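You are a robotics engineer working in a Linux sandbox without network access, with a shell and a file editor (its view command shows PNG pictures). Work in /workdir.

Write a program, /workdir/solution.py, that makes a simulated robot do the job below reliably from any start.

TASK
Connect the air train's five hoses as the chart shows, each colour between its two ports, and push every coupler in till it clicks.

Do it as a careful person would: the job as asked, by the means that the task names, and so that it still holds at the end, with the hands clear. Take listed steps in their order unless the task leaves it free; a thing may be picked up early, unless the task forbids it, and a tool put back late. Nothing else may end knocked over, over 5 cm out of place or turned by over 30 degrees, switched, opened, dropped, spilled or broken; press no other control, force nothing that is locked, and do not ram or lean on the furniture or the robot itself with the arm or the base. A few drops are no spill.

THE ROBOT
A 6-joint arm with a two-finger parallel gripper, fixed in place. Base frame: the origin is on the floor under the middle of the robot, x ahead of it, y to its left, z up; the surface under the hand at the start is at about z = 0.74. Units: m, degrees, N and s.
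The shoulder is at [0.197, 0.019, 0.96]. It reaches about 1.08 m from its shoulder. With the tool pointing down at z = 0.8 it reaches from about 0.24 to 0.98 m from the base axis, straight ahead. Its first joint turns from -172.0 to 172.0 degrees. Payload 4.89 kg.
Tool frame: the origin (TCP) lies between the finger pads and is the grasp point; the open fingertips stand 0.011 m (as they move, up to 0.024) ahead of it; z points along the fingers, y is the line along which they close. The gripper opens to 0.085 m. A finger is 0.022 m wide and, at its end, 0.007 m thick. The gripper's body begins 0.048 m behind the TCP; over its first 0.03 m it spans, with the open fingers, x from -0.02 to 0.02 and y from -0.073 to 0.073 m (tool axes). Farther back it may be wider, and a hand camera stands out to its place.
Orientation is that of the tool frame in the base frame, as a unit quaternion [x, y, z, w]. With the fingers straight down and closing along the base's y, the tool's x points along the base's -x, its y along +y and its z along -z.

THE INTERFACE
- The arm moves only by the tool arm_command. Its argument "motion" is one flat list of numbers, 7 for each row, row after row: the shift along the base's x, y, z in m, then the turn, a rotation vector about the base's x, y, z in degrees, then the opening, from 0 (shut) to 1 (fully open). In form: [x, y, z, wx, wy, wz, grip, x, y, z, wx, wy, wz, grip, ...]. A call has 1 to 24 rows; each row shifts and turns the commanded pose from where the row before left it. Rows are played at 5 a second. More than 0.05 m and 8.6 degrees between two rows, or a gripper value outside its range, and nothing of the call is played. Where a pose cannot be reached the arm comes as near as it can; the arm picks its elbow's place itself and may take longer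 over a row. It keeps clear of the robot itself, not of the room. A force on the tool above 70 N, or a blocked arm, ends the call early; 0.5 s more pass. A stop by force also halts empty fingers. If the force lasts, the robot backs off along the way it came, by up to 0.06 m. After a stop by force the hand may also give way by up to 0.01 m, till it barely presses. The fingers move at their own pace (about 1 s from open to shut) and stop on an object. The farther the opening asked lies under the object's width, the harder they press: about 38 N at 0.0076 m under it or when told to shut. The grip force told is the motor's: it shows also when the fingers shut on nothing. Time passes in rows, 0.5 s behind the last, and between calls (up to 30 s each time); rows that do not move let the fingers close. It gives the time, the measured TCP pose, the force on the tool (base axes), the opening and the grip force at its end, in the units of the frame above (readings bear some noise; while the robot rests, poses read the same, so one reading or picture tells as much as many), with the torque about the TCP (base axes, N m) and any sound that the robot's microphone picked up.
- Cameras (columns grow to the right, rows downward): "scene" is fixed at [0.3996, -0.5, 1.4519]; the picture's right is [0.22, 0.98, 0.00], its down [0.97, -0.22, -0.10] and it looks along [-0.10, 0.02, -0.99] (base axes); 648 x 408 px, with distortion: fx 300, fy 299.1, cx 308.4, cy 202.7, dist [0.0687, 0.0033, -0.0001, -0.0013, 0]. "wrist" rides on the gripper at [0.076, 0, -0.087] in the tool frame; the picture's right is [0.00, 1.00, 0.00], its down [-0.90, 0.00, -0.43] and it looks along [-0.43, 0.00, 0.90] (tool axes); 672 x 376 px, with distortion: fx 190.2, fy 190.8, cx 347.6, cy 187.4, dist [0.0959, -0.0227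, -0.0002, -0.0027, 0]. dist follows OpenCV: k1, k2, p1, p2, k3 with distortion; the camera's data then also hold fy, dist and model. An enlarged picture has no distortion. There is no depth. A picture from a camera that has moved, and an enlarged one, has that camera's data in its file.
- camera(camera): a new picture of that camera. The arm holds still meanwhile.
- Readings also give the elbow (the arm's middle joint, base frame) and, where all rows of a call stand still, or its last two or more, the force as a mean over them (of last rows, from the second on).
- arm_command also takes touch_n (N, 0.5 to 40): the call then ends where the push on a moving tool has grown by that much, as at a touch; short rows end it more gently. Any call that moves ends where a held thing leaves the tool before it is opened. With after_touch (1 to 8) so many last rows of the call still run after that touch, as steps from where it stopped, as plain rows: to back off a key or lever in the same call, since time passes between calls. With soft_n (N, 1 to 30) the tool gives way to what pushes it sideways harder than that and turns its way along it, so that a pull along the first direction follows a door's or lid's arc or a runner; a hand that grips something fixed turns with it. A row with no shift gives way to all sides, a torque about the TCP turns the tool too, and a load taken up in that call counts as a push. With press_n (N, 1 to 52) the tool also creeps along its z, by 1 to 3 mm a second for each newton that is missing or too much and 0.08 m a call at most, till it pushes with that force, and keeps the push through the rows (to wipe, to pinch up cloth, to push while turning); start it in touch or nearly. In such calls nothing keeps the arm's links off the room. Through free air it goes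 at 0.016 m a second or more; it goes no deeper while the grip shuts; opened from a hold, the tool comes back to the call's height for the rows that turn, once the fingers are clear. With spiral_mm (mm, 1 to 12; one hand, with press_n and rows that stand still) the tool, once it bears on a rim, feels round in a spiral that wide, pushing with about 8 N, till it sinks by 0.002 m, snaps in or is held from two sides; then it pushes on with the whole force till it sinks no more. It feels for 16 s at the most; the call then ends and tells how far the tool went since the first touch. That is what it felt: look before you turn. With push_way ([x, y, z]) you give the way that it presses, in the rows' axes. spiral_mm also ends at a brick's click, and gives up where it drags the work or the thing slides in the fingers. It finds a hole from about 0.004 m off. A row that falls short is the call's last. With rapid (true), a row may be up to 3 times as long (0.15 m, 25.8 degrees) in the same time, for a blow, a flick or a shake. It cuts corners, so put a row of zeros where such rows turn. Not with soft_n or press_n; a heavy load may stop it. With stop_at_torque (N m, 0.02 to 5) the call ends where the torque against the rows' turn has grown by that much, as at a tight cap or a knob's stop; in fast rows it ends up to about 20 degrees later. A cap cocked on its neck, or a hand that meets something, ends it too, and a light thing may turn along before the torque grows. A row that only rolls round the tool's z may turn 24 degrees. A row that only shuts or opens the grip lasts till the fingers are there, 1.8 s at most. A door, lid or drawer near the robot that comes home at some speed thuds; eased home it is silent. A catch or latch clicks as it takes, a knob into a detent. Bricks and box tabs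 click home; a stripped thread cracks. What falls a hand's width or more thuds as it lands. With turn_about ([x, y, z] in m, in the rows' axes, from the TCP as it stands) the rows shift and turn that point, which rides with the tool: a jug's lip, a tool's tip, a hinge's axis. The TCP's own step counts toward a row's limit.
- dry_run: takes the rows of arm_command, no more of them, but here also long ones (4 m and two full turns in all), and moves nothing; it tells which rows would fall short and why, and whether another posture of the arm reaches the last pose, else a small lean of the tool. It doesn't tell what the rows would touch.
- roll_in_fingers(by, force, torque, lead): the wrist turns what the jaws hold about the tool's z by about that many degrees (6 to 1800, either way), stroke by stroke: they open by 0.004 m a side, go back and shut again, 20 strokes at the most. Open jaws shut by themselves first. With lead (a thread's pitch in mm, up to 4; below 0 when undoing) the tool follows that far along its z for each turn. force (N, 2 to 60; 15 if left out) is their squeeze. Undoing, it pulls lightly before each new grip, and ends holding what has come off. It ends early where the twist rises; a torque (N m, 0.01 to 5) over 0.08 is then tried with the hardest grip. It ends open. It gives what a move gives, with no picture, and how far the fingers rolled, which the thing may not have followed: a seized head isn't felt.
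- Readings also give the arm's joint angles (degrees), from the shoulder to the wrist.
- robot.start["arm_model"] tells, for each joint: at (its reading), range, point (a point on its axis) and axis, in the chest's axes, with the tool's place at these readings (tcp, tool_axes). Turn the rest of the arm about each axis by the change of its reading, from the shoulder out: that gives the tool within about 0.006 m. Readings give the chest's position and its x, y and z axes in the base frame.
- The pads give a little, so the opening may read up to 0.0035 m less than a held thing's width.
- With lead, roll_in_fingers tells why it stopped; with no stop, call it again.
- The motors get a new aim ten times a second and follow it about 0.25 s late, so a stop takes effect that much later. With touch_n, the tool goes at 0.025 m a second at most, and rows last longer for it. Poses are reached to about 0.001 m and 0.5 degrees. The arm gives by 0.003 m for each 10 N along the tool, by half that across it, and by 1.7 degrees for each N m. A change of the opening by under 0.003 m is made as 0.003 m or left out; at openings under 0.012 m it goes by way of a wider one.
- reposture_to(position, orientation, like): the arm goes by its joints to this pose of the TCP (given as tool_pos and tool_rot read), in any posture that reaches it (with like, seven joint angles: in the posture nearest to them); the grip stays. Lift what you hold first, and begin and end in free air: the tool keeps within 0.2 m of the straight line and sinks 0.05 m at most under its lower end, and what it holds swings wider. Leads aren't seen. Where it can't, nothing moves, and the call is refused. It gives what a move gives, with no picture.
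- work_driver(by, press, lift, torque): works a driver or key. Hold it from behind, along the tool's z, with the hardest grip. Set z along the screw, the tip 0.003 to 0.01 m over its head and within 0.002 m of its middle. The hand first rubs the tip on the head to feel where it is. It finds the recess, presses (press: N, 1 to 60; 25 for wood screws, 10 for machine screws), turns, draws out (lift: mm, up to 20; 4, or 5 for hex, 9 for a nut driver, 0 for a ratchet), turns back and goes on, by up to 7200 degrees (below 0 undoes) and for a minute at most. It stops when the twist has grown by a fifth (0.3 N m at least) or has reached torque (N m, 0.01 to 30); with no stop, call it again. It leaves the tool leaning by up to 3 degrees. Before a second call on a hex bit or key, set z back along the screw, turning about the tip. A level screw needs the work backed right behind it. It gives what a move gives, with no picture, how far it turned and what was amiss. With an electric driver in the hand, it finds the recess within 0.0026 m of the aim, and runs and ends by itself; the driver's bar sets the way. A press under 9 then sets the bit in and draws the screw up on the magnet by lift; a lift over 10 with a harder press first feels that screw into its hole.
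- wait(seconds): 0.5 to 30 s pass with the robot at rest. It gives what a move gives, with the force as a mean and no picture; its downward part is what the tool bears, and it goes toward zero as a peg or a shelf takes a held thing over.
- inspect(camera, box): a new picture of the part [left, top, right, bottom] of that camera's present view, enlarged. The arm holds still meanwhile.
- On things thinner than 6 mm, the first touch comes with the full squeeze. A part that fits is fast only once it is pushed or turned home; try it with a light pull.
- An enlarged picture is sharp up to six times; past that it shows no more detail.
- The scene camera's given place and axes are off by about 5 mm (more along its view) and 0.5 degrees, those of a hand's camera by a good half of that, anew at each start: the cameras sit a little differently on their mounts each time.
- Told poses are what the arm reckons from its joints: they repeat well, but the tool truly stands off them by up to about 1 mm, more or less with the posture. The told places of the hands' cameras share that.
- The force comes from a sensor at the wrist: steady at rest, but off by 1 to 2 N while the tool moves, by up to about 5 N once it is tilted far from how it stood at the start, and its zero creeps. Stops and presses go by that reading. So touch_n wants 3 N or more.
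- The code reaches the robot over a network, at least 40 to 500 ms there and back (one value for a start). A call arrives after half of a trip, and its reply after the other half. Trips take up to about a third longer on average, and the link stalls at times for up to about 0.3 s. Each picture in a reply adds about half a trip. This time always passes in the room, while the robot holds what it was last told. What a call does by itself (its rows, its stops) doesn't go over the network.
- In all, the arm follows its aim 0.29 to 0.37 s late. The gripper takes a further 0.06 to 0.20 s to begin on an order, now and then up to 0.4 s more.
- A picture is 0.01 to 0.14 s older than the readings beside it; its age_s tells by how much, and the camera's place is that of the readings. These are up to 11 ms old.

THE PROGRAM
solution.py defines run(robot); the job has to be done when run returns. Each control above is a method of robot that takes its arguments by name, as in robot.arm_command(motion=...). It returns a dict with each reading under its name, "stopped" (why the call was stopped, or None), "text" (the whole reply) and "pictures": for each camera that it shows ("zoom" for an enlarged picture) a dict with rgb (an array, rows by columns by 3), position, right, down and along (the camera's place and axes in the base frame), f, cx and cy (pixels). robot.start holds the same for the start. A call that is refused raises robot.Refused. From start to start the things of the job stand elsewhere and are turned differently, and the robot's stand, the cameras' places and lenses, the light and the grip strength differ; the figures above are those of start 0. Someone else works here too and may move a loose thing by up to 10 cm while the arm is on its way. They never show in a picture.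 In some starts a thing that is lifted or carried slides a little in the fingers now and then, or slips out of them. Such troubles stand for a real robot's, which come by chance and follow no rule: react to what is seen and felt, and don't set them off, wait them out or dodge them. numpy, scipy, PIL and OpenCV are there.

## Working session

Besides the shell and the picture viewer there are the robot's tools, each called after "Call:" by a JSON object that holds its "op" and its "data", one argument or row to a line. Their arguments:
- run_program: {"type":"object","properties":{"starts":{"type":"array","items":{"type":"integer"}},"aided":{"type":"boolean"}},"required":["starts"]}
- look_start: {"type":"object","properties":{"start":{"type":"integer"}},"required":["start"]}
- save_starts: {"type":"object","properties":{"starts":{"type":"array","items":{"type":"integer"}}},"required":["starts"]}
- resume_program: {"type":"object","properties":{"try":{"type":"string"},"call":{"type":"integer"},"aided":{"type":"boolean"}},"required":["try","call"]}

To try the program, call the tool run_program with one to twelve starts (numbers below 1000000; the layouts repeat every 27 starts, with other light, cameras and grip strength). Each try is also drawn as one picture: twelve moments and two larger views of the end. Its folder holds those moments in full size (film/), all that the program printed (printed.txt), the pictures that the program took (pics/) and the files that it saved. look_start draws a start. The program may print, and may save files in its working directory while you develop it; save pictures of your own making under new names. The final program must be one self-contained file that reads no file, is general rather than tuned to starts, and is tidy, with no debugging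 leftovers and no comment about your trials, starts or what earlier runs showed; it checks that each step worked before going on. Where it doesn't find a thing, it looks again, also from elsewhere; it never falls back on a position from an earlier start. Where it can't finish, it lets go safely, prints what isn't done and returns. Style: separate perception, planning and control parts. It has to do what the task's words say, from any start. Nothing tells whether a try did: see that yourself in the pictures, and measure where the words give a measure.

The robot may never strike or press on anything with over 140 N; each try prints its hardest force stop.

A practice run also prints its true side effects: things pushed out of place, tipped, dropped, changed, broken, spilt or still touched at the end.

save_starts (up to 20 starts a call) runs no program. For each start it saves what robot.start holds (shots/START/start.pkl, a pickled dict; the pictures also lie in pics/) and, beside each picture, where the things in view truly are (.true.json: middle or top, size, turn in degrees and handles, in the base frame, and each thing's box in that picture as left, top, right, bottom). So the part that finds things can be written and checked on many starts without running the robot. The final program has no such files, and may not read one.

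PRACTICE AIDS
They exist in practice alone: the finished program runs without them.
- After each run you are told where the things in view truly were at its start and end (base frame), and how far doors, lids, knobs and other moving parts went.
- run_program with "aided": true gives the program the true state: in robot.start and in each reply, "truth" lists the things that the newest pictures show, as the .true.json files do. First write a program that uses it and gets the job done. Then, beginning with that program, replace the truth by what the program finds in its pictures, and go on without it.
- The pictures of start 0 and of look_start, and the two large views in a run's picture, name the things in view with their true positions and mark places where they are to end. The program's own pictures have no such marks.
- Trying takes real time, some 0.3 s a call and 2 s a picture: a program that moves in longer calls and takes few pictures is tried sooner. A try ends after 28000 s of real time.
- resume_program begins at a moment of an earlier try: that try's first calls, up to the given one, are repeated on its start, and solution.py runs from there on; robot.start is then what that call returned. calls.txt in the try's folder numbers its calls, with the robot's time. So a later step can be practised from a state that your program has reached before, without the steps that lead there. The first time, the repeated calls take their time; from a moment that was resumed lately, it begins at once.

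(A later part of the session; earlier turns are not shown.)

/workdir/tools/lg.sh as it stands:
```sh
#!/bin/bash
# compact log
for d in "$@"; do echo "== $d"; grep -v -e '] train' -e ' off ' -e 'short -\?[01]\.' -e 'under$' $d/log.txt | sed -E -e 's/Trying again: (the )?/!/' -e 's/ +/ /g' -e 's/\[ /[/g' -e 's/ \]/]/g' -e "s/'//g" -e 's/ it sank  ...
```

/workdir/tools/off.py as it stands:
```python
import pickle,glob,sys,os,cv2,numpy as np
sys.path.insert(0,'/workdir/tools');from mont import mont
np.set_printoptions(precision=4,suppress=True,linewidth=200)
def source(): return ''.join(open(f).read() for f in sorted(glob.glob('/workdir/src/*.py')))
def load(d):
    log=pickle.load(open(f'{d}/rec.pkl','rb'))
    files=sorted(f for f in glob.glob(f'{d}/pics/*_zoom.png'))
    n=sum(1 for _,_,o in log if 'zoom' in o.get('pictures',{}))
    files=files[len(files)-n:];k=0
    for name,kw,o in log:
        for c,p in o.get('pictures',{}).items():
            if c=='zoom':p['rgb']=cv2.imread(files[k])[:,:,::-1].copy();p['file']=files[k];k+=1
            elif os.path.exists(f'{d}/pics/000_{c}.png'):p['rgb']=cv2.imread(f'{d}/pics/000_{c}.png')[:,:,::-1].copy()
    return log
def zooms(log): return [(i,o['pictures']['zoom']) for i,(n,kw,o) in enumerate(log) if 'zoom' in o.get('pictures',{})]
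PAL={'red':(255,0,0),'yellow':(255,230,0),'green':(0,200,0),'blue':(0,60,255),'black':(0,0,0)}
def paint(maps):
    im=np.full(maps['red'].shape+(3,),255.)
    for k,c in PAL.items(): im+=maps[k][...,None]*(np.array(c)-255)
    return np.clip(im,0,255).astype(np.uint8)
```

Call:
{"op": "run_program", "data": {
  "starts": [0,1,2,3,4,9,12,14,20,21],
  "aided": true
}}

```text
start 0: the program ran to its end; ended at 639 s after 286 calls; force stops 0; side effects: none; picture: runs/017_start0/film.png
truly, at the start (base frame, m): red hose middle [0.571, -0.2, 0.745]; red coupler middle [0.456, -0.31, 0.747], turned -43.0 degrees; red coupler middle [0.47, -0.318, 0.747], turned -44.0 degrees; blue hose middle [0.256, -0.474, 0.744]; blue coupler middle [0.301, -0.321, 0.747], turned -24.0 degrees; blue coupler middle [0.339, -0.338, 0.747], turned 156.0 degrees; green hose middle [0.613, -0.241, 0.745]; green coupler middle [0.519, -0.371, 0.747], turned -29.0 degrees; green coupler middle [0.552, -0.386, 0.747], turned -31.0 degrees; yellow hose middle [0.283, -0.606, 0.744]; yellow coupler middle [0.412, -0.512, 0.747], turned -63.0 degrees; yellow coupler middle [0.432, -0.549, 0.747], turned 120.0 degrees; black hose middle [0.591, -0.044, 0.744]; black coupler middle [0.484, -0.163, 0.747], turned 146.0 degrees; black coupler middle [0.519, -0.187, 0.747], turned -35.0 degrees
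truly, at the end (base frame, m): red hose middle [0.459, -0.415, 0.767]; red coupler middle [0.617, -0.406, 0.782], turned 50.0 degrees; red coupler middle [0.465, -0.558, 0.782], turned 45.0 degrees; blue hose middle [0.492, -0.369, 0.774]; blue coupler middle [0.719, -0.304, 0.782], turned 45.0 degrees; blue coupler middle [0.431, -0.592, 0.782], turned 43.0 degrees; green hose middle [0.482, -0.412, 0.771]; green coupler middle [0.38, -0.642, 0.782], turned 40.0 degrees; green coupler middle [0.685, -0.338, 0.782], turned 43.0 degrees; yellow hose middle [0.353, -0.474, 0.762]; yellow coupler middle [0.549, -0.473, 0.781], turned 65.0 degrees; yellow coupler middle [0.346, -0.677, 0.782], turned 102.0 degrees; black hose middle [0.561, -0.291, 0.763]; black coupler middle [0.516, -0.507, 0.782], turned -101.0 degrees; black coupler middle [0.787, -0.236, 0.782], turned -90.0 degrees
[286] All five hoses are connected and clicked home.
[286] cpu 29.8

start 1: the program ran to its end; ended at 727 s after 307 calls; force stops 0; side effects: none; picture: runs/017_start1/film.png
truly, at the start (base frame, m): red hose middle [0.604, -0.12, 0.744]; red coupler middle [0.551, -0.27, 0.747], turned 177.0 degrees; red coupler middle [0.592, -0.279, 0.747], turned -15.0 degrees; blue hose middle [0.286, -0.584, 0.744]; blue coupler middle [0.323, -0.428, 0.747], turned -21.0 degrees; blue coupler middle [0.362, -0.443, 0.747], turned 160.0 degrees; green hose middle [0.708, -0.249, 0.744]; green coupler middle [0.634, -0.39, 0.747], turned 160.0 degrees; green coupler middle [0.673, -0.404, 0.747], turned -21.0 degrees; yellow hose middle [0.305, -0.776, 0.744]; yellow coupler middle [0.366, -0.632, 0.747], turned 159.0 degrees; yellow coupler middle [0.404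, -0.65, 0.747], turned 160.0 degrees; black hose middle [0.619, -0.254, 0.748]; black coupler middle [0.467, -0.289, 0.747], turned 109.0 degrees; black coupler middle [0.48, -0.329, 0.747], turned 110.0 degrees
truly, at the end (base frame, m): red hose middle [0.435, -0.447, 0.759]; red coupler middle [0.464, -0.628, 0.782], turned 50.0 degrees; red coupler middle [0.617, -0.476, 0.782], turned -133.0 degrees; blue hose middle [0.493, -0.438, 0.77]; blue coupler middle [0.719, -0.374, 0.782], turned 45.0 degrees; blue coupler middle [0.431, -0.663, 0.782], turned 43.0 degrees; green hose middle [0.464, -0.493, 0.774]; green coupler middle [0.38, -0.713, 0.782], turned -131.0 degrees; green coupler middle [0.684, -0.408, 0.782], turned 44.0 degrees; yellow hose middle [0.35, -0.542, 0.759]; yellow coupler middle [0.549, -0.544, 0.782], turned 109.0 degrees; yellow coupler middle [0.346, -0.748, 0.782], turned 47.0 degrees; black hose middle [0.563, -0.354, 0.764]; black coupler middle [0.787, -0.307, 0.782], turned -130.0 degrees
[307] All five hoses are connected and clicked home.
[307] cpu 31.7

start 2: the program ran to its end; ended at 501 s after 214 calls; force stops 0; side effects: none; picture: runs/017_start2/film.png
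truly, at the start (base frame, m): red hose middle [0.741, -0.227, 0.744]; red coupler middle [0.582, -0.244, 0.747], turned -78.0 degrees; red coupler middle [0.592, -0.284, 0.747], turned 105.0 degrees; blue hose middle [0.168, -0.536, 0.743]; blue coupler middle [0.308, -0.46, 0.747], turned -71.0 degrees; blue coupler middle [0.323, -0.499, 0.747], turned 111.0 degrees; green hose middle [0.654, -0.365, 0.744]; green coupler middle [0.518, -0.448, 0.747], turned 129.0 degrees; green coupler middle [0.544, -0.481, 0.747], turned -52.0 degrees; yellow hose middle [0.317, -0.776, 0.744]; yellow coupler middle [0.387, -0.634, 0.747], turned 167.0 degrees; yellow coupler middle [0.424, -0.656, 0.747], turned 153.0 degrees; black hose middle [0.577, -0.125, 0.744]; black coupler middle [0.47, -0.243, 0.747], turned 146.0 degrees; black coupler middle [0.505, -0.267, 0.747], turned -35.0 degrees
truly, at the end (base frame, m): red hose middle [0.426, -0.466, 0.764]; red coupler middle [0.465, -0.629, 0.782], turned 53.0 degrees; red coupler middle [0.617, -0.476, 0.782], turned -134.0 degrees; blue hose middle [0.49, -0.455, 0.773]; blue coupler middle [0.431, -0.663, 0.782], turned -133.0 degrees; blue coupler middle [0.719, -0.375, 0.782], turned 45.0 degrees; green hose middle [0.458, -0.487, 0.764]; green coupler middle [0.38, -0.714, 0.782], turned -100.0 degrees; green coupler middle [0.685, -0.409, 0.782], turned -128.0 degrees; yellow hose middle [0.396, -0.533, 0.764]; yellow coupler middle [0.55, -0.544, 0.782], turned 114.0 degrees; yellow coupler middle [0.346, -0.747, 0.782], turned 171.0 degrees; black hose middle [0.57, -0.356, 0.763]; black coupler middle [0.516, -0.578, 0.782], turned 46.0 degrees; black coupler middle [0.787, -0.307, 0.782], turned 44.0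 degrees
[214] All five hoses are connected and clicked home.
[214] cpu 26.2

start 3: the program ran to its end; ended at 1044 s after 514 calls; force stops 1, the hardest at 88 N; side effects: blue hose a on the floor; blue hose b on the floor; picture: runs/017_start3/film.png
truly, at the start (base frame, m): red hose middle [0.572, -0.315, 0.744]; red coupler middle [0.451, -0.403, 0.747], turned 140.0 degrees; red coupler middle [0.47, -0.441, 0.747], turned -88.0 degrees; blue hose middle [0.176, -0.38, 0.737]; blue coupler middle [0.325, -0.326, 0.748], turned 96.0 degrees; blue coupler middle [0.334, -0.367, 0.747], turned 102.0 degrees; green hose middle [0.744, -0.268, 0.744]; green coupler middle [0.604, -0.329, 0.747], turned 110.0 degrees; green coupler middle [0.618, -0.368, 0.747], turned -72.0 degrees; yellow hose middle [0.27, -0.423, 0.745]; yellow coupler middle [0.394, -0.326, 0.747], turned 123.0 degrees; yellow coupler middle [0.416, -0.361, 0.747], turned -64.0 degrees; black hose middle [0.505, -0.112, 0.744]; black coupler middle [0.383, -0.215, 0.747], turned 138.0 degrees; black coupler middle [0.414, -0.243, 0.747], turned -43.0 degrees
truly, at the end (base frame, m): red hose middle [0.392, -0.425, 0.756]; red coupler middle [0.43, -0.594, 0.782], turned -22.0 degrees; red coupler middle [0.582, -0.441, 0.782], turned -129.0 degrees; blue hose middle [0.282, -0.171, 0.004]; green hose middle [0.422, -0.452, 0.765]; green coupler middle [0.345, -0.678, 0.782], turned -124.0 degrees; green coupler middle [0.65, -0.373, 0.782], turned -124.0 degrees; yellow hose middle [0.316, -0.504, 0.761]; yellow coupler middle [0.514, -0.509, 0.782], turned 41.0 degrees; yellow coupler middle [0.31, -0.711, 0.782], turned -139.0 degrees; black hose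 middle [0.534, -0.331, 0.769]; black coupler middle [0.481, -0.543, 0.782], turned -135.0 degrees; black coupler middle [0.752, -0.271, 0.782], turned -135.0 degrees
[514] Not done: blue to flowmeter in, blue to drier out.
[514] cpu 56.0

start 4: the program ran to its end; ended at 660 s after 285 calls; force stops 0; side effects: none; picture: runs/017_start4/film.png
truly, at the start (base frame, m): red hose middle [0.599, -0.299, 0.746]; red coupler middle [0.468, -0.389, 0.747], turned -47.0 degrees; red coupler middle [0.498, -0.419, 0.747], turned 138.0 degrees; blue hose middle [0.187, -0.618, 0.748]; blue coupler middle [0.191, -0.46, 0.748], turned 156.0 degrees; blue coupler middle [0.215, -0.462, 0.748], turned 164.0 degrees; green hose middle [0.754, -0.234, 0.744]; green coupler middle [0.601, -0.28, 0.747], turned 115.0 degrees; green coupler middle [0.619, -0.318, 0.747], turned -70.0 degrees; yellow hose middle [0.239, -0.573, 0.745]; yellow coupler middle [0.342, -0.454, 0.747], turned 130.0 degrees; yellow coupler middle [0.372, -0.483, 0.747], turned 131.0 degrees; black hose middle [0.543, -0.217, 0.744]; black coupler middle [0.401, -0.291, 0.747], turned 125.0 degrees; black coupler middle [0.425, -0.325, 0.747], turned -55.0 degrees
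truly, at the end (base frame, m): red hose middle [0.374, -0.477, 0.758]; red coupler middle [0.429, -0.593, 0.782], turned -131.0 degrees; red coupler middle [0.581, -0.441, 0.782], turned -123.0 degrees; blue hose middle [0.451, -0.415, 0.77]; blue coupler middle [0.684, -0.339, 0.782], turned 47.0 degrees; blue coupler middle [0.396, -0.627, 0.782], turned 44.0 degrees; green hose middle [0.417, -0.471, 0.767]; green coupler middle [0.344, -0.678, 0.781], turned -122.0 degrees; green coupler middle [0.649, -0.373, 0.782], turned -129.0 degrees; yellow hose middle [0.372, -0.489, 0.763]; yellow coupler middle [0.515, -0.508, 0.782], turned 37.0 degrees; yellow coupler middle [0.311, -0.712, 0.782], turned 44.0 degrees; black hose middle [0.534, -0.321, 0.76]; black coupler middle [0.481, -0.542, 0.782], turned -122.0 degrees; black coupler middle [0.752, -0.271, 0.782], turned -123.0 degrees
[285] All five hoses are connected and clicked home.
[285] cpu 34.1

start 9: the program ran to its end; ended at 561 s after 240 calls; force stops 0; side effects: none; picture: runs/017_start9/film.png
truly, at the start (base frame, m): red hose middle [0.665, -0.355, 0.744]; red coupler middle [0.594, -0.47, 0.747], turned 125.0 degrees; red coupler middle [0.616, -0.506, 0.747], turned -75.0 degrees; blue hose middle [0.312, -0.569, 0.744]; blue coupler middle [0.361, -0.417, 0.747], turned -26.0 degrees; blue coupler middle [0.399, -0.436, 0.747], turned 155.0 degrees; green hose middle [0.801, -0.234, 0.744]; green coupler middle [0.687, -0.345, 0.747], turned 142.0 degrees; green coupler middle [0.72, -0.371, 0.747], turned -38.0 degrees; yellow hose middle [0.391, -0.666, 0.744]; yellow coupler middle [0.476, -0.532, 0.747], turned -42.0 degrees; yellow coupler middle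 [0.508, -0.559, 0.747], turned 141.0 degrees; black hose middle [0.585, -0.26, 0.744]; black coupler middle [0.498, -0.393, 0.747], turned 155.0 degrees; black coupler middle [0.535, -0.411, 0.747], turned -26.0 degrees
truly, at the end (base frame, m): red hose middle [0.486, -0.544, 0.767]; red coupler middle [0.534, -0.628, 0.781], turned -120.0 degrees; red coupler middle [0.687, -0.477, 0.782], turned -129.0 degrees; blue hose middle [0.563, -0.44, 0.773]; blue coupler middle [0.79, -0.375, 0.782], turned 45.0 degrees; blue coupler middle [0.502, -0.663, 0.782], turned 35.0 degrees; green hose middle [0.524, -0.52, 0.771]; green coupler middle [0.451, -0.713, 0.781], turned -124.0 degrees; green coupler middle [0.755, -0.408, 0.782], turned -130.0 degrees; yellow hose middle [0.429, -0.546, 0.771]; yellow coupler middle [0.62, -0.544, 0.782], turned 54.0 degrees; yellow coupler middle [0.417, -0.747, 0.782], turned -138.0 degrees; black hose middle [0.637, -0.357, 0.763]; black coupler middle [0.587, -0.578, 0.782], turned -139.0 degrees; black coupler middle [0.858, -0.307, 0.782], turned -130.0 degrees
[240] All five hoses are connected and clicked home.
[240] cpu 27.7

start 12: the program ran to its end; ended at 814 s after 494 calls; force stops 0; side effects: blue hose a on the floor; blue hose b on the floor; picture: runs/017_start12/film.png
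truly, at the start (base frame, m): red hose middle [0.61, -0.237, 0.746]; red coupler middle [0.492, -0.309, 0.747], turned 103.0 degrees; red coupler middle [0.498, -0.351, 0.748], turned 37.0 degrees; blue hose middle [0.232, -0.347, 0.742]; blue coupler middle [0.363, -0.256, 0.747], turned 115.0 degrees; blue coupler middle [0.382, -0.294, 0.747], turned 117.0 degrees; green hose middle [0.603, -0.277, 0.744]; green coupler middle [0.521, -0.414, 0.747], turned 158.0 degrees; green coupler middle [0.56, -0.431, 0.747], turned -24.0 degrees; yellow hose middle [0.323, -0.537, 0.744]; yellow coupler middle [0.468, -0.47, 0.747], turned -75.0 degrees; yellow coupler middle [0.48, -0.51, 0.747], turned 108.0 degrees; black hose middle [0.616, -0.002, 0.743]; black coupler middle [0.525, -0.132, 0.747], turned -28.0 degrees; black coupler middle [0.562, -0.151, 0.747], turned -27.0 degrees
truly, at the end (base frame, m): red hose middle [0.419, -0.405, 0.758]; red coupler middle [0.465, -0.558, 0.782], turned 39.0 degrees; red coupler middle [0.617, -0.406, 0.782], turned -124.0 degrees; blue hose middle [0.113, -0.261, 0.004]; green hose middle [0.449, -0.42, 0.767]; green coupler middle [0.38, -0.643, 0.782], turned -131.0 degrees; green coupler middle [0.685, -0.338, 0.782], turned 44.0 degrees; yellow hose middle [0.39, -0.462, 0.763]; yellow coupler middle [0.55, -0.473, 0.782], turned 29.0 degrees; yellow coupler middle [0.346, -0.677, 0.782], turned -157.0 degrees; black hose middle [0.566, -0.287, 0.764]; black coupler middle [0.516, -0.507, 0.782], turned -139.0 degrees; black coupler middle [0.787, -0.236, 0.782], turned -134.0 degrees
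[494] Not done: blue to flowmeter in, blue to drier out.
[494] cpu 50.2

start 14: the program ran to its end; ended at 825 s after 345 calls; force stops 0; side effects: none; picture: runs/017_start14/film.png
truly, at the start (base frame, m): red hose middle [0.629, -0.25, 0.746]; red coupler middle [0.577, -0.401, 0.747], turned -12.0 degrees; red coupler middle [0.613, -0.407, 0.747], turned -7.0 degrees; blue hose middle [0.407, -0.418, 0.744]; blue coupler middle [0.442, -0.262, 0.747], turned -21.0 degrees; blue coupler middle [0.481, -0.277, 0.747], turned 160.0 degrees; green hose middle [0.863, -0.172, 0.745]; green coupler middle [0.757, -0.288, 0.748], turned 111.0 degrees; green coupler middle [0.768, -0.3, 0.747], turned -43.0 degrees; yellow hose middle [0.466, -0.596, 0.744]; yellow coupler middle [0.535, -0.456, 0.747], turned -53.0 degrees; yellow coupler middle [0.573, -0.475, 0.747], turned 157.0 degrees; black hose middle [0.716, -0.224, 0.745]; black coupler middle [0.558, -0.266, 0.748], turned -21.0 degrees; black coupler middle [0.591, -0.318, 0.753], turned -170.0 degrees
truly, at the end (base frame, m): red hose middle [0.505, -0.381, 0.757]; red coupler middle [0.536, -0.558, 0.782], turned 35.0 degrees; red coupler middle [0.688, -0.406, 0.782], turned 49.0 degrees; blue hose middle [0.566, -0.367, 0.765]; blue coupler middle [0.79, -0.304, 0.782], turned 62.0 degrees; blue coupler middle [0.502, -0.592, 0.782], turned -11.0 degrees; green hose middle [0.528, -0.414, 0.765]; green coupler middle [0.451, -0.643, 0.782], turned 41.0 degrees; green coupler middle [0.756, -0.338, 0.782], turned -43.0 degrees; yellow hose middle [0.423, -0.475, 0.759]; yellow coupler middle [0.62, -0.474, 0.782], turned 50.0 degrees; yellow coupler middle [0.417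, -0.677, 0.782], turned 51.0 degrees; black hose middle [0.501, -0.356, 0.756]; black coupler middle [0.587, -0.507, 0.782], turned 45.0 degrees; black coupler middle [0.66, -0.352, 0.749], turned 113.0 degrees
[345] Not done: black to gas counter in.
[345] cpu 47.6

start 20: the program ran to its end; ended at 760 s after 345 calls; force stops 0; side effects: none; picture: runs/017_start20/film.png
truly, at the start (base frame, m): red hose middle [0.533, -0.367, 0.746]; red coupler middle [0.477, -0.519, 0.747], turned -13.0 degrees; red coupler middle [0.553, -0.527, 0.747], turned -1.0 degrees; blue hose middle [0.186, -0.622, 0.744]; blue coupler middle [0.269, -0.481, 0.747], turned -40.0 degrees; blue coupler middle [0.284, -0.505, 0.747], turned 155.0 degrees; green hose middle [0.574, -0.32, 0.748]; green coupler middle [0.457, -0.43, 0.747], turned 131.0 degrees; green coupler middle [0.515, -0.458, 0.748], turned 145.0 degrees; yellow hose middle [0.255, -0.545, 0.749]; yellow coupler middle [0.382, -0.466, 0.748], turned -15.0 degrees; yellow coupler middle [0.406, -0.49, 0.748], turned -86.0 degrees; black hose middle [0.589, -0.256, 0.747]; black coupler middle [0.427, -0.28, 0.747], turned 107.0 degrees; black coupler middle [0.449, -0.328, 0.748], turned -16.0 degrees
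truly, at the end (base frame, m): red hose middle [0.392, -0.607, 0.765]; red coupler middle [0.389, -0.744, 0.747], turned -111.0 degrees; red coupler middle [0.585, -0.593, 0.747], turned 45.0 degrees; blue hose middle [0.455, -0.498, 0.765]; blue coupler middle [0.395, -0.698, 0.782], turned -143.0 degrees; blue coupler middle [0.683, -0.41, 0.782], turned -129.0 degrees; green hose middle [0.424, -0.568, 0.767]; green coupler middle [0.344, -0.749, 0.781], turned -137.0 degrees; green coupler middle [0.648, -0.444, 0.782], turned -131.0 degrees; yellow hose middle [0.348, -0.597, 0.765]; yellow coupler middle [0.514, -0.579, 0.782], turned 42.0 degrees; yellow coupler middle [0.311, -0.783, 0.782], turned -131.0 degrees; black hose middle [0.311, -0.43, 0.709]; black coupler middle [0.229, -0.365, 0.491], turned 35.0 degrees; black coupler middle [0.48, -0.614, 0.782], turned 42.0 degrees
[345] Not done: black to gas counter in, red to pump out, red to drier in.
[345] cpu 44.8

start 21: the program ran to its end; ended at 588 s after 240 calls; force stops 0; side effects: none; picture: runs/017_start21/film.png
truly, at the start (base frame, m): red hose middle [0.619, -0.301, 0.744]; red coupler middle [0.51, -0.414, 0.747], turned -34.0 degrees; red coupler middle [0.541, -0.442, 0.747], turned 151.0 degrees; blue hose middle [0.173, -0.555, 0.744]; blue coupler middle [0.239, -0.408, 0.747], turned -32.0 degrees; blue coupler middle [0.286, -0.442, 0.747], turned 147.0 degrees; green hose middle [0.695, -0.227, 0.745]; green coupler middle [0.585, -0.341, 0.747], turned 142.0 degrees; green coupler middle [0.614, -0.365, 0.747], turned 143.0 degrees; yellow hose middle [0.292, -0.452, 0.745]; yellow coupler middle [0.393, -0.328, 0.747], turned 132.0 degrees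; yellow coupler middle [0.421, -0.36, 0.747], turned 135.0 degrees; black hose middle [0.554, -0.021, 0.74]; black coupler middle [0.482, -0.163, 0.747], turned -16.0 degrees; black coupler middle [0.522, -0.176, 0.747], turned -19.0 degrees
truly, at the end (base frame, m): red hose middle [0.437, -0.377, 0.756]; red coupler middle [0.465, -0.558, 0.782], turned -25.0 degrees; red coupler middle [0.617, -0.406, 0.782], turned 34.0 degrees; blue hose middle [0.494, -0.368, 0.764]; blue coupler middle [0.719, -0.304, 0.782], turned 46.0 degrees; blue coupler middle [0.431, -0.592, 0.782], turned -141.0 degrees; green hose middle [0.458, -0.413, 0.765]; green coupler middle [0.38, -0.642, 0.782], turned 22.0 degrees; green coupler middle [0.685, -0.338, 0.782], turned -133.0 degrees; yellow hose middle [0.348, -0.476, 0.762]; yellow coupler middle [0.549, -0.474, 0.782], turned 46.0 degrees; yellow coupler middle [0.346, -0.676, 0.782], turned 17.0 degrees; black hose middle [0.566, -0.286, 0.765]; black coupler middle [0.516, -0.507, 0.782], turned 45.0 degrees; black coupler middle [0.787, -0.236, 0.782], turned 46.0 degrees
[240] All five hoses are connected and clicked home.
[240] cpu 32.0
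```

```bash
cd /workdir; tools/lg.sh runs/017*
```

```text
== runs/017_start0

[15] yellow oil trap in [-0.08 -0.16] 75 0.97 rrbbggyykk | direct 0.86 | h -3.2 15.9 0.92 | OK
[30] yellow cylinder out [-0.02 -0.10] -7 0.99 rrbbggykk | direct 0.86 | h -2.4 15.7 0.92 | OK
[48] black gas counter in [-0.23 0.15] -82 0.94 rrbbggkk | direct 0.84 | h -0.9 9.5 0.77 | OK
[63] black oil trap out [-0.28 0.1] -90 0.94 rrbbggk | direct 0.84 | h -2. 13.2 0.76 | OK
[79] green flowmeter out [-0.07 0.03] -75 0.94 rrbbgg | direct 0.81 | under black | h -1. 13.2 0.71 | OK
[94] green cylinder in [-0.10 0.07] -60 0.95 rrbbg | direct 0.8 | under black | h -1.2 11.4 0.73 | OK
[110] red pump out [-0.06 -0.25] -60 0.85 rrbb | tight 0.79 | short 5.5 | spread 2.7 | short 7.9 | spread 3.2 | under yellow green | h -4.3 13.4 0.63 | OK
[135] red drier in [-0.04 -0.24] -60 0.94 rbb | draw to [-0.09 -0.24] -72 | !there is no room to take the red hose.
[144] red drier in [-0.04 -0.24] -60 0.93 rbb | draw to [-0.09 -0.24] -72 | !there is no room to take the red hose.
[153] red drier in [-0.13 -0.06] 8 0.68 rbb | sliding 0.63 0.05 | gap 0.00 | !fingers closed on the wrong thing.
[167] red drier in [-0.04 -0.25] -67 0.93 rbb | draw to [-0.10 -0.24] -79 | hose 19 [-0.09 -0.15]
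[183] red drier in [-0.15 -0.27] -97 0.62 rbb | tight 0.79 | short 16.9 | spread 9.4 | short 16.5 | spread 7.4 | short 16.0 | spread 10.5 | short 15.8 | spread 8.8 | short 16.1 | spread 10.7 | !fingers came down on something.
[215] red drier in [-0.15 -0.26] -97 0.65 rbb | sliding 0.78 0.03 | under yellow | h -0.1 16.5 0.63 | OK
[234] blue drier out [-0.27 -0.09] 120 0.96 bb | direct 0.76 | under yellow | h -1. 13.2 0.66 | OK
[249] blue flowmeter in [-0.29 -0.10] 105 0.95 b | direct 0.75 | h -1.8 12.9 0.66 | OK | port cylinder out -2.1 0.92 | All five hoses are connected and clicked home. | cpu 29.8
== runs/017_start1

[17] yellow oil trap in [-0.07 -0.23] 113 0.98 rrbbggyykk | rake [-0.05 -0.26]
[26] yellow oil trap in [-0.13 -0.24] 128 0.99 rrbbggyykk | tight 0.87 | short 5.5 | spread 2.5 | h -5.1 15.5 0.92 | OK
[47] yellow cylinder out [-0.02 -0.14] -7 0.99 rrbbggykk | direct 0.87 | h -2.2 15.7 0.92 | OK
[65] black gas counter in [-0.20 0.07] -120 0.92 rrbbggkk | direct 0.85 | h -4. 13.3 0.75 | OK
[81] black oil trap out [-0.18 0.10] -67 0.93 rrbggk | direct 0.85 | h -2.6 12.7 0.78 | OK
[97] green cylinder in [-0.06 0.13] -67 0.96 rrbgg | direct 0.82 | under black | h -1. 12.8 0.71 | OK
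[119] lost cylinder in 77 [-0.10 -0.03] | draw to [-0.08 0.13] 56 | hose 13 [-0.16 -0.04] | !green hose is caught.
[132] green flowmeter out [-0.11 0.08] 68 0.89 rrbg | direct 0.78 | h -1.3 23.3 0.53 | OK
[147] blue drier out [-0.21 -0.10] 113 0.77 rrbb | tight 0.78 | short 16.3 | spread 12.0 | short 17.1 | spread 14.5 | short 13.4 | spread 5.3 | short 6.5 | spread 1.5 | short 5.2 | spread 1.7 | !fingers came down on something.
[179] red drier in [-0.20 0.16] -45 0.92 rrbb | tight 0.86 | short 13.2 | spread 11.5 | short 7.5 | spread 4.5 | h 2. 13.0 0.74 | push [] [10.9 0.2 3.2] | h 2.2 13.0 0.74 | push [] [12.2 0.3 4.4] | h 2. 12.6 0.74 | OK
[215] red pump out [-0.11 0.05] 45 0.9 rbb | tight 0.8 | short 6.0 | spread 2.6 | short 11.3 | spread 3.0 | short 11.1 | spread 5.2 | short 12.0 | spread -2.6 | under black green | rise stopped 0.11 stopped in row 11: the force on the tool changed by as much as was asked; the commanded pose now lies on the rows line, as far along as the tool got | h -4.5 13.5 0.6 | OK
[250] blue drier out [-0.24 -0.12] 120 0.9 bb | tight 0.86 | short 7.1 | spread 4.5 | h -4. 13.0 0.68 | OK
[271] blue flowmeter in [-0.33 -0.09] 113 0.98 b | direct 0.77 | h -3.9 13.7 0.66 | OK | All five hoses are connected and clicked home. | cpu 31.7
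== runs/017_start12

[15] yellow oil trap in [-0.07 -0.09] 60 0.98 rrbbggyykk | direct 0.88 | h -3.2 15.5 0.92 | OK
[30] yellow cylinder out [-0.04 -0.12] 0 0.98 rrggykk | direct 0.87 | h -13.3 18.8 0.94 | !yellow coupler didnt go into cylinder out and was laid down.
[53] yellow cylinder out [-0.08 -0.25] -45 0.96 rrggykk | direct 0.88 | h -1. 15.5 0.91 | OK
[69] red pump out [-0.13 0.01] -128 0.94 rrggkk | direct 0.84 | h -0.6 12.7 0.68 | OK
[85] red drier in [-0.18 -0.10] -105 0.95 rggkk | tight 0.88 | short 3.0 | spread -1.0 | h 3.8 12.0 0.75 | !red coupler didnt go into drier in and was laid down.
[112] red drier in [-0.27 -0.13] -128 0.92 rggkk | direct 0.84 | h -0. 11.1 0.72 | OK
[129] green cylinder in [-0.07 -0.01] -68 0.95 ggkk | direct 0.83 | under red | h 0.2 13.1 0.7 | OK
[148] green flowmeter out [-0.19 -0.11] -8 0.7 gkk | !no green coupler lies where one seemed to.
[158] green flowmeter out [-0.03 -0.31] -15 0.59 gkk | !no green coupler lies where one seemed to.
[171] lost cylinder in 108 [-0.01 -0.12] | draw to [-0.11 0.07] 50 | hose 7 [-0.05 -0.12]
[185] green flowmeter out [-0.11 0.08] 67 0.93 gkk | direct 0.8 | under yellow | h -2.4 19.1 0.58 | OK
[200] black gas counter in [-0.22 0.20] -75 0.87 kk | direct 0.85 | h -1.6 13.0 0.76 | OK
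[215] black oil trap out [-0.26 0.13] -90 0.93 k | direct 0.85 | h -0.9 11.8 0.78 | OK | Not done: blue to flowmeter in, blue to drier out. | cpu 50.2
== runs/017_start14

[15] green flowmeter out [-0.02 0.19] -83 0.91 rrbbggyykk | rake [-0.02 0.25]
[24] yellow oil trap in [-0.07 -0.09] 105 0.96 rrbbggyykk | direct 0.88 | h 0.9 10.1 0.93 | OK
[40] yellow cylinder out [-0.01 -0.03] 7 0.94 rrbggykk | draw to [-0.07 -0.15] -23 | hose 9 [-0.07 -0.05]
[54] yellow cylinder out [-0.08 -0.15] -23 0.98 rrbbggykk | direct 0.87 | h -3.3 16.1 0.91 | OK
[70] green flowmeter out [-0.10 0.19] -98 0.92 rrbbggkk | tight 0.83 | short 13.1 | spread 3.7 | h -1. 13.4 0.7 | OK
[90] green cylinder in [-0.01 0.13] 22 0.9 rrbbgkk | draw to [-0.09 -0.11] -38 | hose 4 [-0.05 0.11]
[104] green cylinder in [-0.10 -0.12] -53 0.81 rrbbgkk | direct 0.75 | h -2.2 23.3 0.52 | OK
[120] blue drier out [-0.24 -0.00] 120 0.96 rbbkk | direct 0.77 | under yellow | h -3.3 13.0 0.66 | OK
[135] blue flowmeter in [-0.26 0.07] 90 0.97 rbkk | direct 0.77 | h -3.6 12.7 0.66 | OK
[150] red pump out [-0.07 0.01] -53 0.9 rkk | direct 0.81 | under green blue | h -1.5 13.1 0.69 | OK
[165] red drier in [-0.09 -0.01] -60 0.92 rkk | direct 0.82 | under green black blue | h -1.5 12.8 0.69 | OK
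[180] black gas counter in [-0.17 -0.01] -105 0.89 kk | tight 0.89 | short 2.9 | under blue red | h -7.4 9.4 0.85 | !black coupler didnt go into gas counter in and was laid down.
[199] black gas counter in [-0.08 -0.00] -60 0.72 kk | direct 0.59 | under yellow blue | h -6.7 31.6 0.82 | !black coupler didnt go into gas counter in and was laid down.
[218] black gas counter in [-0.16 -0.08] -23 0.67 kk | !no black coupler lies where one seemed to.
[225] black oil trap out [-0.21 -0.05] -98 0.63 kk | draw to [-0.27 -0.11] -110 | hose 3 [-0.21 -0.02]
[238] black gas counter in [-0.06 0.01] -53 0.6 kk | draw to [-0.09 0.24] 7 | hose 3 [-0.08 0.02] | gap 0.00 | !fingers closed on the wrong thing.
[249] black gas counter in [-0.05 0.00] -45 0.61 kk | draw to [-0.10 -0.00] -54 | hose 25 [-0.17 0.07]
[265] black oil trap out [-0.25 -0.15] -90 0.92 kk | tight 0.91 | under red | h -2.1 11.4 0.79 | OK
[280] black gas counter in [-0.09 0.06] 37 0.81 k | tight 0.73 | short 10.6 | spread 4.8 | short 11.8 | spread 5.5 | short 10.3 | spread 3.3 | short 9.0 | spread 2.3 | short 5.2 | spread 2.2 | !fingers came down on something.
[318] black gas counter in [-0.15 -0.07] 7 0.63 k | draw to [-0.22 0.08] 43 | !there is no room to take the black hose.
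[327] black gas counter in [-0.06 0.07] 67 0.84 k | draw to [-0.16 0.17] 100 | !there is no room to take the black hose.
[336] black gas counter in [-0.06 0.07] 67 0.84 k | draw to [-0.16 0.17] 100 | !there is no room to take the black hose. | Not done: black to gas counter in. | cpu 47.6
== runs/017_start2

[15] yellow oil trap in [-0.05 -0.22] 105 0.94 rrbbggyykk | rake [-0.04 -0.25]
[24] yellow oil trap in [-0.12 -0.22] 120 0.98 rrbbggyykk | direct 0.87 | h -1. 15.6 0.91 | OK
[40] yellow cylinder out [-0.03 -0.10] -8 0.99 rrbbggykk | direct 0.86 | h -2.9 15.7 0.91 | OK
[58] green cylinder in [-0.1 0.01] -98 0.94 rrbbggkk | direct 0.81 | h -1.7 12.9 0.7 | OK
[73] green flowmeter out [-0.02 -0.09] 15 0.96 rrbbgkk | tight 0.78 | under yellow | h -1.7 11.8 0.68 | OK
[89] red drier in [-0.19 0.20] -120 0.97 rrbbkk | direct 0.82 | h -1.3 12.8 0.68 | OK
[105] red pump out [-0.03 -0.08] 0 0.97 rbkk | draw to [-0.06 0.03] 27 | hose 3 [-0.06 -0.08]
[119] red pump out [-0.07 0.04] 52 0.89 rbbkk | direct 0.77 | under green yellow | h -2.2 19.2 0.55 | OK
[134] black gas counter in [-0.23 0.13] -83 0.92 bkk | direct 0.85 | h -1. 13.0 0.76 | OK
[149] black oil trap out [-0.28 0.09] -90 0.93 bk | direct 0.85 | h -1. 10.7 0.77 | OK
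[164] blue drier out [-0.32 -0.13] 90 0.93 b | direct 0.78 | h -1.7 10.3 0.7 | OK
[179] blue flowmeter in [-0.18 -0.1] 97 0.9 b | tight 0.78 | under black yellow red | h -1.6 12.1 0.68 | OK | port oil trap in -2.2 0.92 | All five hoses are connected and clicked home. | cpu 26.2
== runs/017_start20

[15] green flowmeter out [-0.09 0.05] -60 0.96 rrbbggyykk | direct 0.84 | h -3. 8.7 0.7 | OK
[30] green cylinder in [-0.17 -0.01] -90 0.95 rrbbgyykk | tight 0.86 | rise stopped 0.21 stopped in row 21: the force on the tool changed by as much as was asked; the commanded pose now lies on the rows line, as far along as the tool got | h -3.3 12.6 0.66 | OK
[45] black gas counter in [-0.17 -0.07] -98 0.76 rrbbyykk | tight 0.84 | short 15.8 | spread 11.4 | short 9.8 | spread 7.9 | short 9.1 | spread 6.2 | short 9.8 | spread 3.9 | short 12.4 | spread 4.3 | !fingers came down on something.
[77] black gas counter in [-0.17 -0.08] -113 0.82 rrbbyykk | draw to [-0.27 -0.01] -140 | hose 24 [-0.12 0.04]
[92] yellow cylinder out [-0.09 -0.07] 52 0.99 rrbbyykk | direct 0.87 | under green | h -2.5 16.1 0.91 | push [] [11.4 2.7 2.2] | h -2.5 15.6 0.93 | OK
[112] yellow oil trap in [-0.17 -0.08] 90 0.99 rrbbyk | direct 0.88 | h -2.5 13.4 0.92 | OK
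[129] black gas counter in [-0.23 -0.00] -128 0.55 rrbkk | !no black coupler lies where one seemed to.
[136] red drier in [-0.14 -0.09] -68 0.66 rrbk | draw to [-0.19 -0.07] -77 | hose 3 [-0.15 -0.06]
[149] red pump out [-0.04 -0.02] -45 0.63 rrbk | draw to [-0.18 -0.06] -78 | hose 15 [-0.12 0.00]
[163] red drier in [-0.15 0.06] 120 0.99 rrbk | direct 0.87 | under green | h -1.8 15.4 0.62 | OK
[181] red pump out [-0.17 -0.14] -60 0.58 rbk | !no red coupler lies where one seemed to.
[191] red pump out [-0.13 -0.16] 172 0.57 rbk | !no red coupler lies where one seemed to.
[206] red pump out [-0.12 -0.07] -98 0.58 rbk | !no red coupler lies where one seemed to.
[219] lost drier in 39 [-0.18 -0.07] | hose 3 [-0.18 -0.09]
[236] red pump out [-0.14 -0.17] 180 0.62 rbk | !no red coupler lies where one seemed to.
[248] red pump out [-0.14 -0.13] -105 0.61 rbk | !no red coupler lies where one seemed to.
[256] blue drier out [-0.27 -0.16] 67 0.84 bk | direct 0.77 | h -0.1 13.1 0.66 | OK
[271] blue flowmeter in [-0.23 -0.13] 120 0.77 bk | direct 0.78 | under yellow black | h -2.4 12.7 0.65 | OK
[286] red pump out [-0.12 -0.16] -173 0.59 rk | draw to [-0.14 -0.21] -164 | hose 4 [-0.09 -0.14]
[315] black oil trap out [-0.26 -0.03] -120 0.97 rrk | direct 0.84 | h -3.1 14.1 0.76 | OK
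[331] black gas counter in [-0.13 -0.08] 120 0.63 rrk | !no black coupler lies where one seemed to.
[338] black gas counter in [-0.12 -0.11] -128 0.66 rrk | !no black coupler lies where one seemed to. | Not done: black to gas counter in, red to pump out, red to drier in. | cpu 44.8
== runs/017_start21

[15] red drier in [-0.08 -0.01] -83 0.96 rrbbggyykk | direct 0.83 | under green | h -1.5 13.2 0.67 | OK
[30] red pump out [-0.02 -0.08] -45 0.61 rbbggyykk | draw to [-0.12 -0.19] -84 | hose 6 [-0.05 -0.04]
[44] red pump out [-0.11 -0.23] -83 0.77 rbbggyykk | direct 0.79 | under green | h -0.9 23.4 0.49 | OK
[59] green cylinder in [-0.24 -0.04] -105 0.91 bbggyykk | tight 0.87 | short 11.0 | spread 7.8 | short 7.9 | spread 2.9 | h 3. 16.0 0.71 | OK
[85] green flowmeter out [-0.16 0.07] 67 0.9 bbgyykk | direct 0.77 | h -2. 21.0 0.56 | OK
[100] yellow cylinder out [-0.17 -0.06] 82 0.9 bbyykk | sliding 0.56 0.07 | under red | h -16.6 24.6 0.98 | !yellow coupler didnt go into cylinder out and was laid down.
[123] yellow cylinder out [-0.11 -0.06] 90 0.96 byykk | direct 0.81 | h -2.4 30.3 0.95 | OK
[138] yellow oil trap in [-0.20 -0.13] 67 0.96 bbykk | direct 0.86 | h -0.8 16.1 0.92 | OK
[154] blue drier out [-0.21 -0.22] 67 0.78 bbkk | tight 0.83 | rise stopped 0.14 stopped in row 14: the force on the tool changed by as much as was asked; the commanded pose now lies on the rows line, as far along as the tool got | h -1.6 13.3 0.65 | OK
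[169] blue flowmeter in [-0.32 -0.11] 112 0.97 bkk | direct 0.76 | under yellow | h -0.9 13.2 0.66 | OK
[185] black gas counter in [-0.26 0.14] -75 0.88 kk | tight 0.87 | short 12.0 | spread 3.6 | h -0.5 13.1 0.76 | OK
[205] black oil trap out [-0.29 0.09] -98 0.95 k | direct 0.85 | h -1.1 13.3 0.78 | OK | All five hoses are connected and clicked home. | cpu 32.0
== runs/017_start3

[15] green cylinder in [-0.07 0.16] -120 0.92 rrbbggyykk | rake [-0.04 0.18]
[24] green cylinder in [-0.12 0.16] -112 0.91 rrbbggyykk | tight 0.86 | short 5.1 | spread 1.9 | h 0.7 11.0 0.75 | OK
[45] green flowmeter out [-0.07 0.03] 45 0.92 rrbgyykk | tight 0.77 | short 5.7 | spread 3.2 | h 1.1 20.5 0.68 | push [] [8. -0.1 2.5] | h -0.1 17.7 0.74 | push [] [9.4 -0.4 3.9] | h 0.1 16.8 0.75 | push [] [13.2 0.1 -0.1] | !green coupler didnt go into flowmeter out and was laid down.
[84] green flowmeter out [-0.19 0.07] 75 0.94 rrbgyykk | direct 0.82 | h -2.3 12.8 0.7 | OK
[99] red pump out [-0.1 -0.01] -90 0.96 rrbyykk | direct 0.83 | under green | h -1. 13.4 0.68 | OK
[114] red drier in [-0.12 -0.03] -75 0.91 rbyykk | direct 0.84 | under green | h -1. 12.7 0.71 | OK
[129] yellow cylinder out [-0.18 -0.01] 75 0.99 bbyykk | tight 0.89 | short 7.4 | spread 4.6 | under red | h -1.9 15.6 0.91 | OK
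[150] yellow oil trap in [-0.06 0.09] 60 0.98 bbykk | draw to [-0.13 0.13] 78 | hose 42 [-0.20 -0.08]
[165] yellow oil trap in [-0.13 0.00] 53 0.88 ykk | sliding 0.51 0.08 | h -3.9 16.4 0.92 | OK
[185] black gas counter in [-0.27 0.07] -90 0.95 kk | direct 0.85 | h -0.4 11.8 0.77 | OK
[200] black oil trap out [-0.04 0.32] 8 0.56 k | !no black coupler lies where one seemed to.
[213] lost gas counter in 62 [-0.32 0.32] | hose 3 [-0.30 0.31]
[233] black oil trap out [-0.09 0.17] 60 0.97 k | direct 0.84 | h -2.1 13.7 0.78 | OK | port oil trap in -2.2 0.92
[266] black gas counter in [-0.20 0.20] 98 0.74 k | direct 0.78 | under yellow | h -2.7 28.3 0.69 | OK | port oil trap in -2.0 0.92 | port oil trap in -2.1 0.93 | port oil trap in -2.1 0.93 | Not done: blue to flowmeter in, blue to drier out. | cpu 56.0
== runs/017_start4

[15] red pump out [-0.08 0.02] -90 0.99 rrbbggyykk | direct 0.83 | h -2.6 12.9 0.65 | OK
[30] red drier in [-0.14 -0.01] -75 0.93 rbbggyykk | direct 0.82 | h -1.9 12.7 0.65 | OK
[47] green cylinder in [-0.10 0.19] -113 0.94 bbggyykk | direct 0.8 | h -2.3 12.9 0.68 | OK
[63] green flowmeter out [-0.15 0.06] 67 0.92 bbgyykk | direct 0.78 | h 8.7 -2.8 0.62 | !green coupler didnt go into flowmeter out and was laid down.
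[82] green flowmeter out [-0.14 0.09] 67 0.92 bbgyykk | direct 0.78 | h -5.1 18.9 0.58 | OK
[97] black gas counter in [-0.20 0.03] -105 0.96 bbyykk | direct 0.85 | h -3.7 12.8 0.76 | OK
[112] black oil trap out [-0.24 0.07] -83 0.96 bbyyk | direct 0.84 | h -2. 13.3 0.77 | OK
[128] yellow cylinder out [-0.12 -0.12] 82 0.94 bbyy | tight 0.84 | under black blue green | rise stopped 0.12 stopped in row 11: the force on the tool changed by as much as was asked; the commanded pose now lies on the rows line, as far along as the tool got | h -1.2 13.6 0.95 | OK
[143] yellow oil trap in [-0.15 -0.16] 75 0.94 bby | direct 0.86 | under black blue | rise stopped 0.08 stopped in row 7: the held thing left the tool; the commanded pose is now the measured one | !yellow coupler slipped out.
[154] yellow oil trap in [-0.15 -0.15] 75 0.94 bby | direct 0.86 | under black blue | h -3.8 15.4 0.91 | OK
[169] blue drier out [-0.28 -0.01] 120 0.94 bb | tight 0.78 | short 11.7 | spread 5.7 | short 11.4 | spread 5.7 | short 11.7 | spread 2.8 | short 11.5 | spread 3.3 | short 11.6 | spread 0.6 | !fingers came down on something.
[201] blue drier out [-0.28 -0.01] 120 0.94 bb | sliding 0.77 0.04 | under black yellow | h -15.2 13.2 0.5 | !blue coupler didnt go into drier out and was laid down.
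[224] blue drier out [-0.24 0.01] 112 0.94 bb | direct 0.77 | under black yellow | h -3.8 14.5 0.63 | OK
[239] blue flowmeter in [-0.3 -0.02] 120 0.96 b | direct 0.77 | under black yellow | rise stopped 0.12 stopped in row 11: the held thing left the tool; the commanded pose is now the measured one | !blue coupler slipped out.
[250] blue flowmeter in [-0.24 0.00] 97 0.96 b | direct 0.77 | under black yellow | h -3.2 12.4 0.67 | OK | port oil trap in -2.1 0.93 | All five hoses are connected and clicked home. | cpu 34.1
== runs/017_start9

[15] red drier in [-0.07 0.00] -105 0.9 rrbbggyykk | direct 0.82 | h -2.2 12.8 0.67 | OK
[30] red pump out [-0.04 -0.09] 7 0.91 rbbggyykk | direct 0.73 | h -0.3 21.7 0.49 | OK
[47] green flowmeter out [-0.06 0.16] -83 0.95 bbggyykk | direct 0.81 | h -2.9 13.8 0.66 | OK
[62] green cylinder in [-0.10 0.02] -45 0.83 bbgyykk | sliding 0.63 0.03 | h -2.4 10.0 0.7 | OK
[83] yellow cylinder out [-0.08 -0.13] 97 0.92 bbyykk | direct 0.87 | under green red | h -0.1 6.4 0.94 | push [] [0.7 10.2 6.6] None | h -1.2 9.0 0.94 | push [] [9.3 3.4 1.1] | h -0.1 8.2 0.94 | OK
[108] yellow oil trap in [-0.12 -0.20] 67 0.98 bbykk | direct 0.87 | h -2.2 15.4 0.92 | OK
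[124] black gas counter in [-0.16 0.01] -60 0.93 bbkk | direct 0.84 | h -1.6 10.3 0.76 | OK
[140] black oil trap out [-0.19 0.04] -75 0.93 bbk | direct 0.85 | h -3.2 12.7 0.76 | OK
[156] blue drier out [-0.21 -0.11] 90 0.91 bb | tight 0.86 | short 9.9 | spread 2.1 | short 13.7 | spread 4.0 | short 14.2 | spread 5.7 | short 14.6 | spread 7.1 | short 14.3 | spread 8.8 | !fingers came down on something.
[188] blue drier out [-0.23 -0.11] 97 0.73 bb | direct 0.78 | under yellow black | h -0.6 13.4 0.69 | OK
[203] blue flowmeter in [-0.29 -0.02] 105 0.95 b | direct 0.77 | h -1.4 12.5 0.69 | OK | All five hoses are connected and clicked home. | cpu 27.7
```

```bash
cd /workdir && python3 tools/seq.py runs/017_start12 /tmp/a.png 3 0 60 && python3 tools/seq.py runs/017_start3 /tmp/b.png 3 80 215 && python3 -c "
import cv2,numpy as np
cv2.imwrite('view/a.png',np.vstack([cv2.imread('/tmp/a.png'),cv2.imread('/tmp/b.png')]))"
```

```text
(no output)
```

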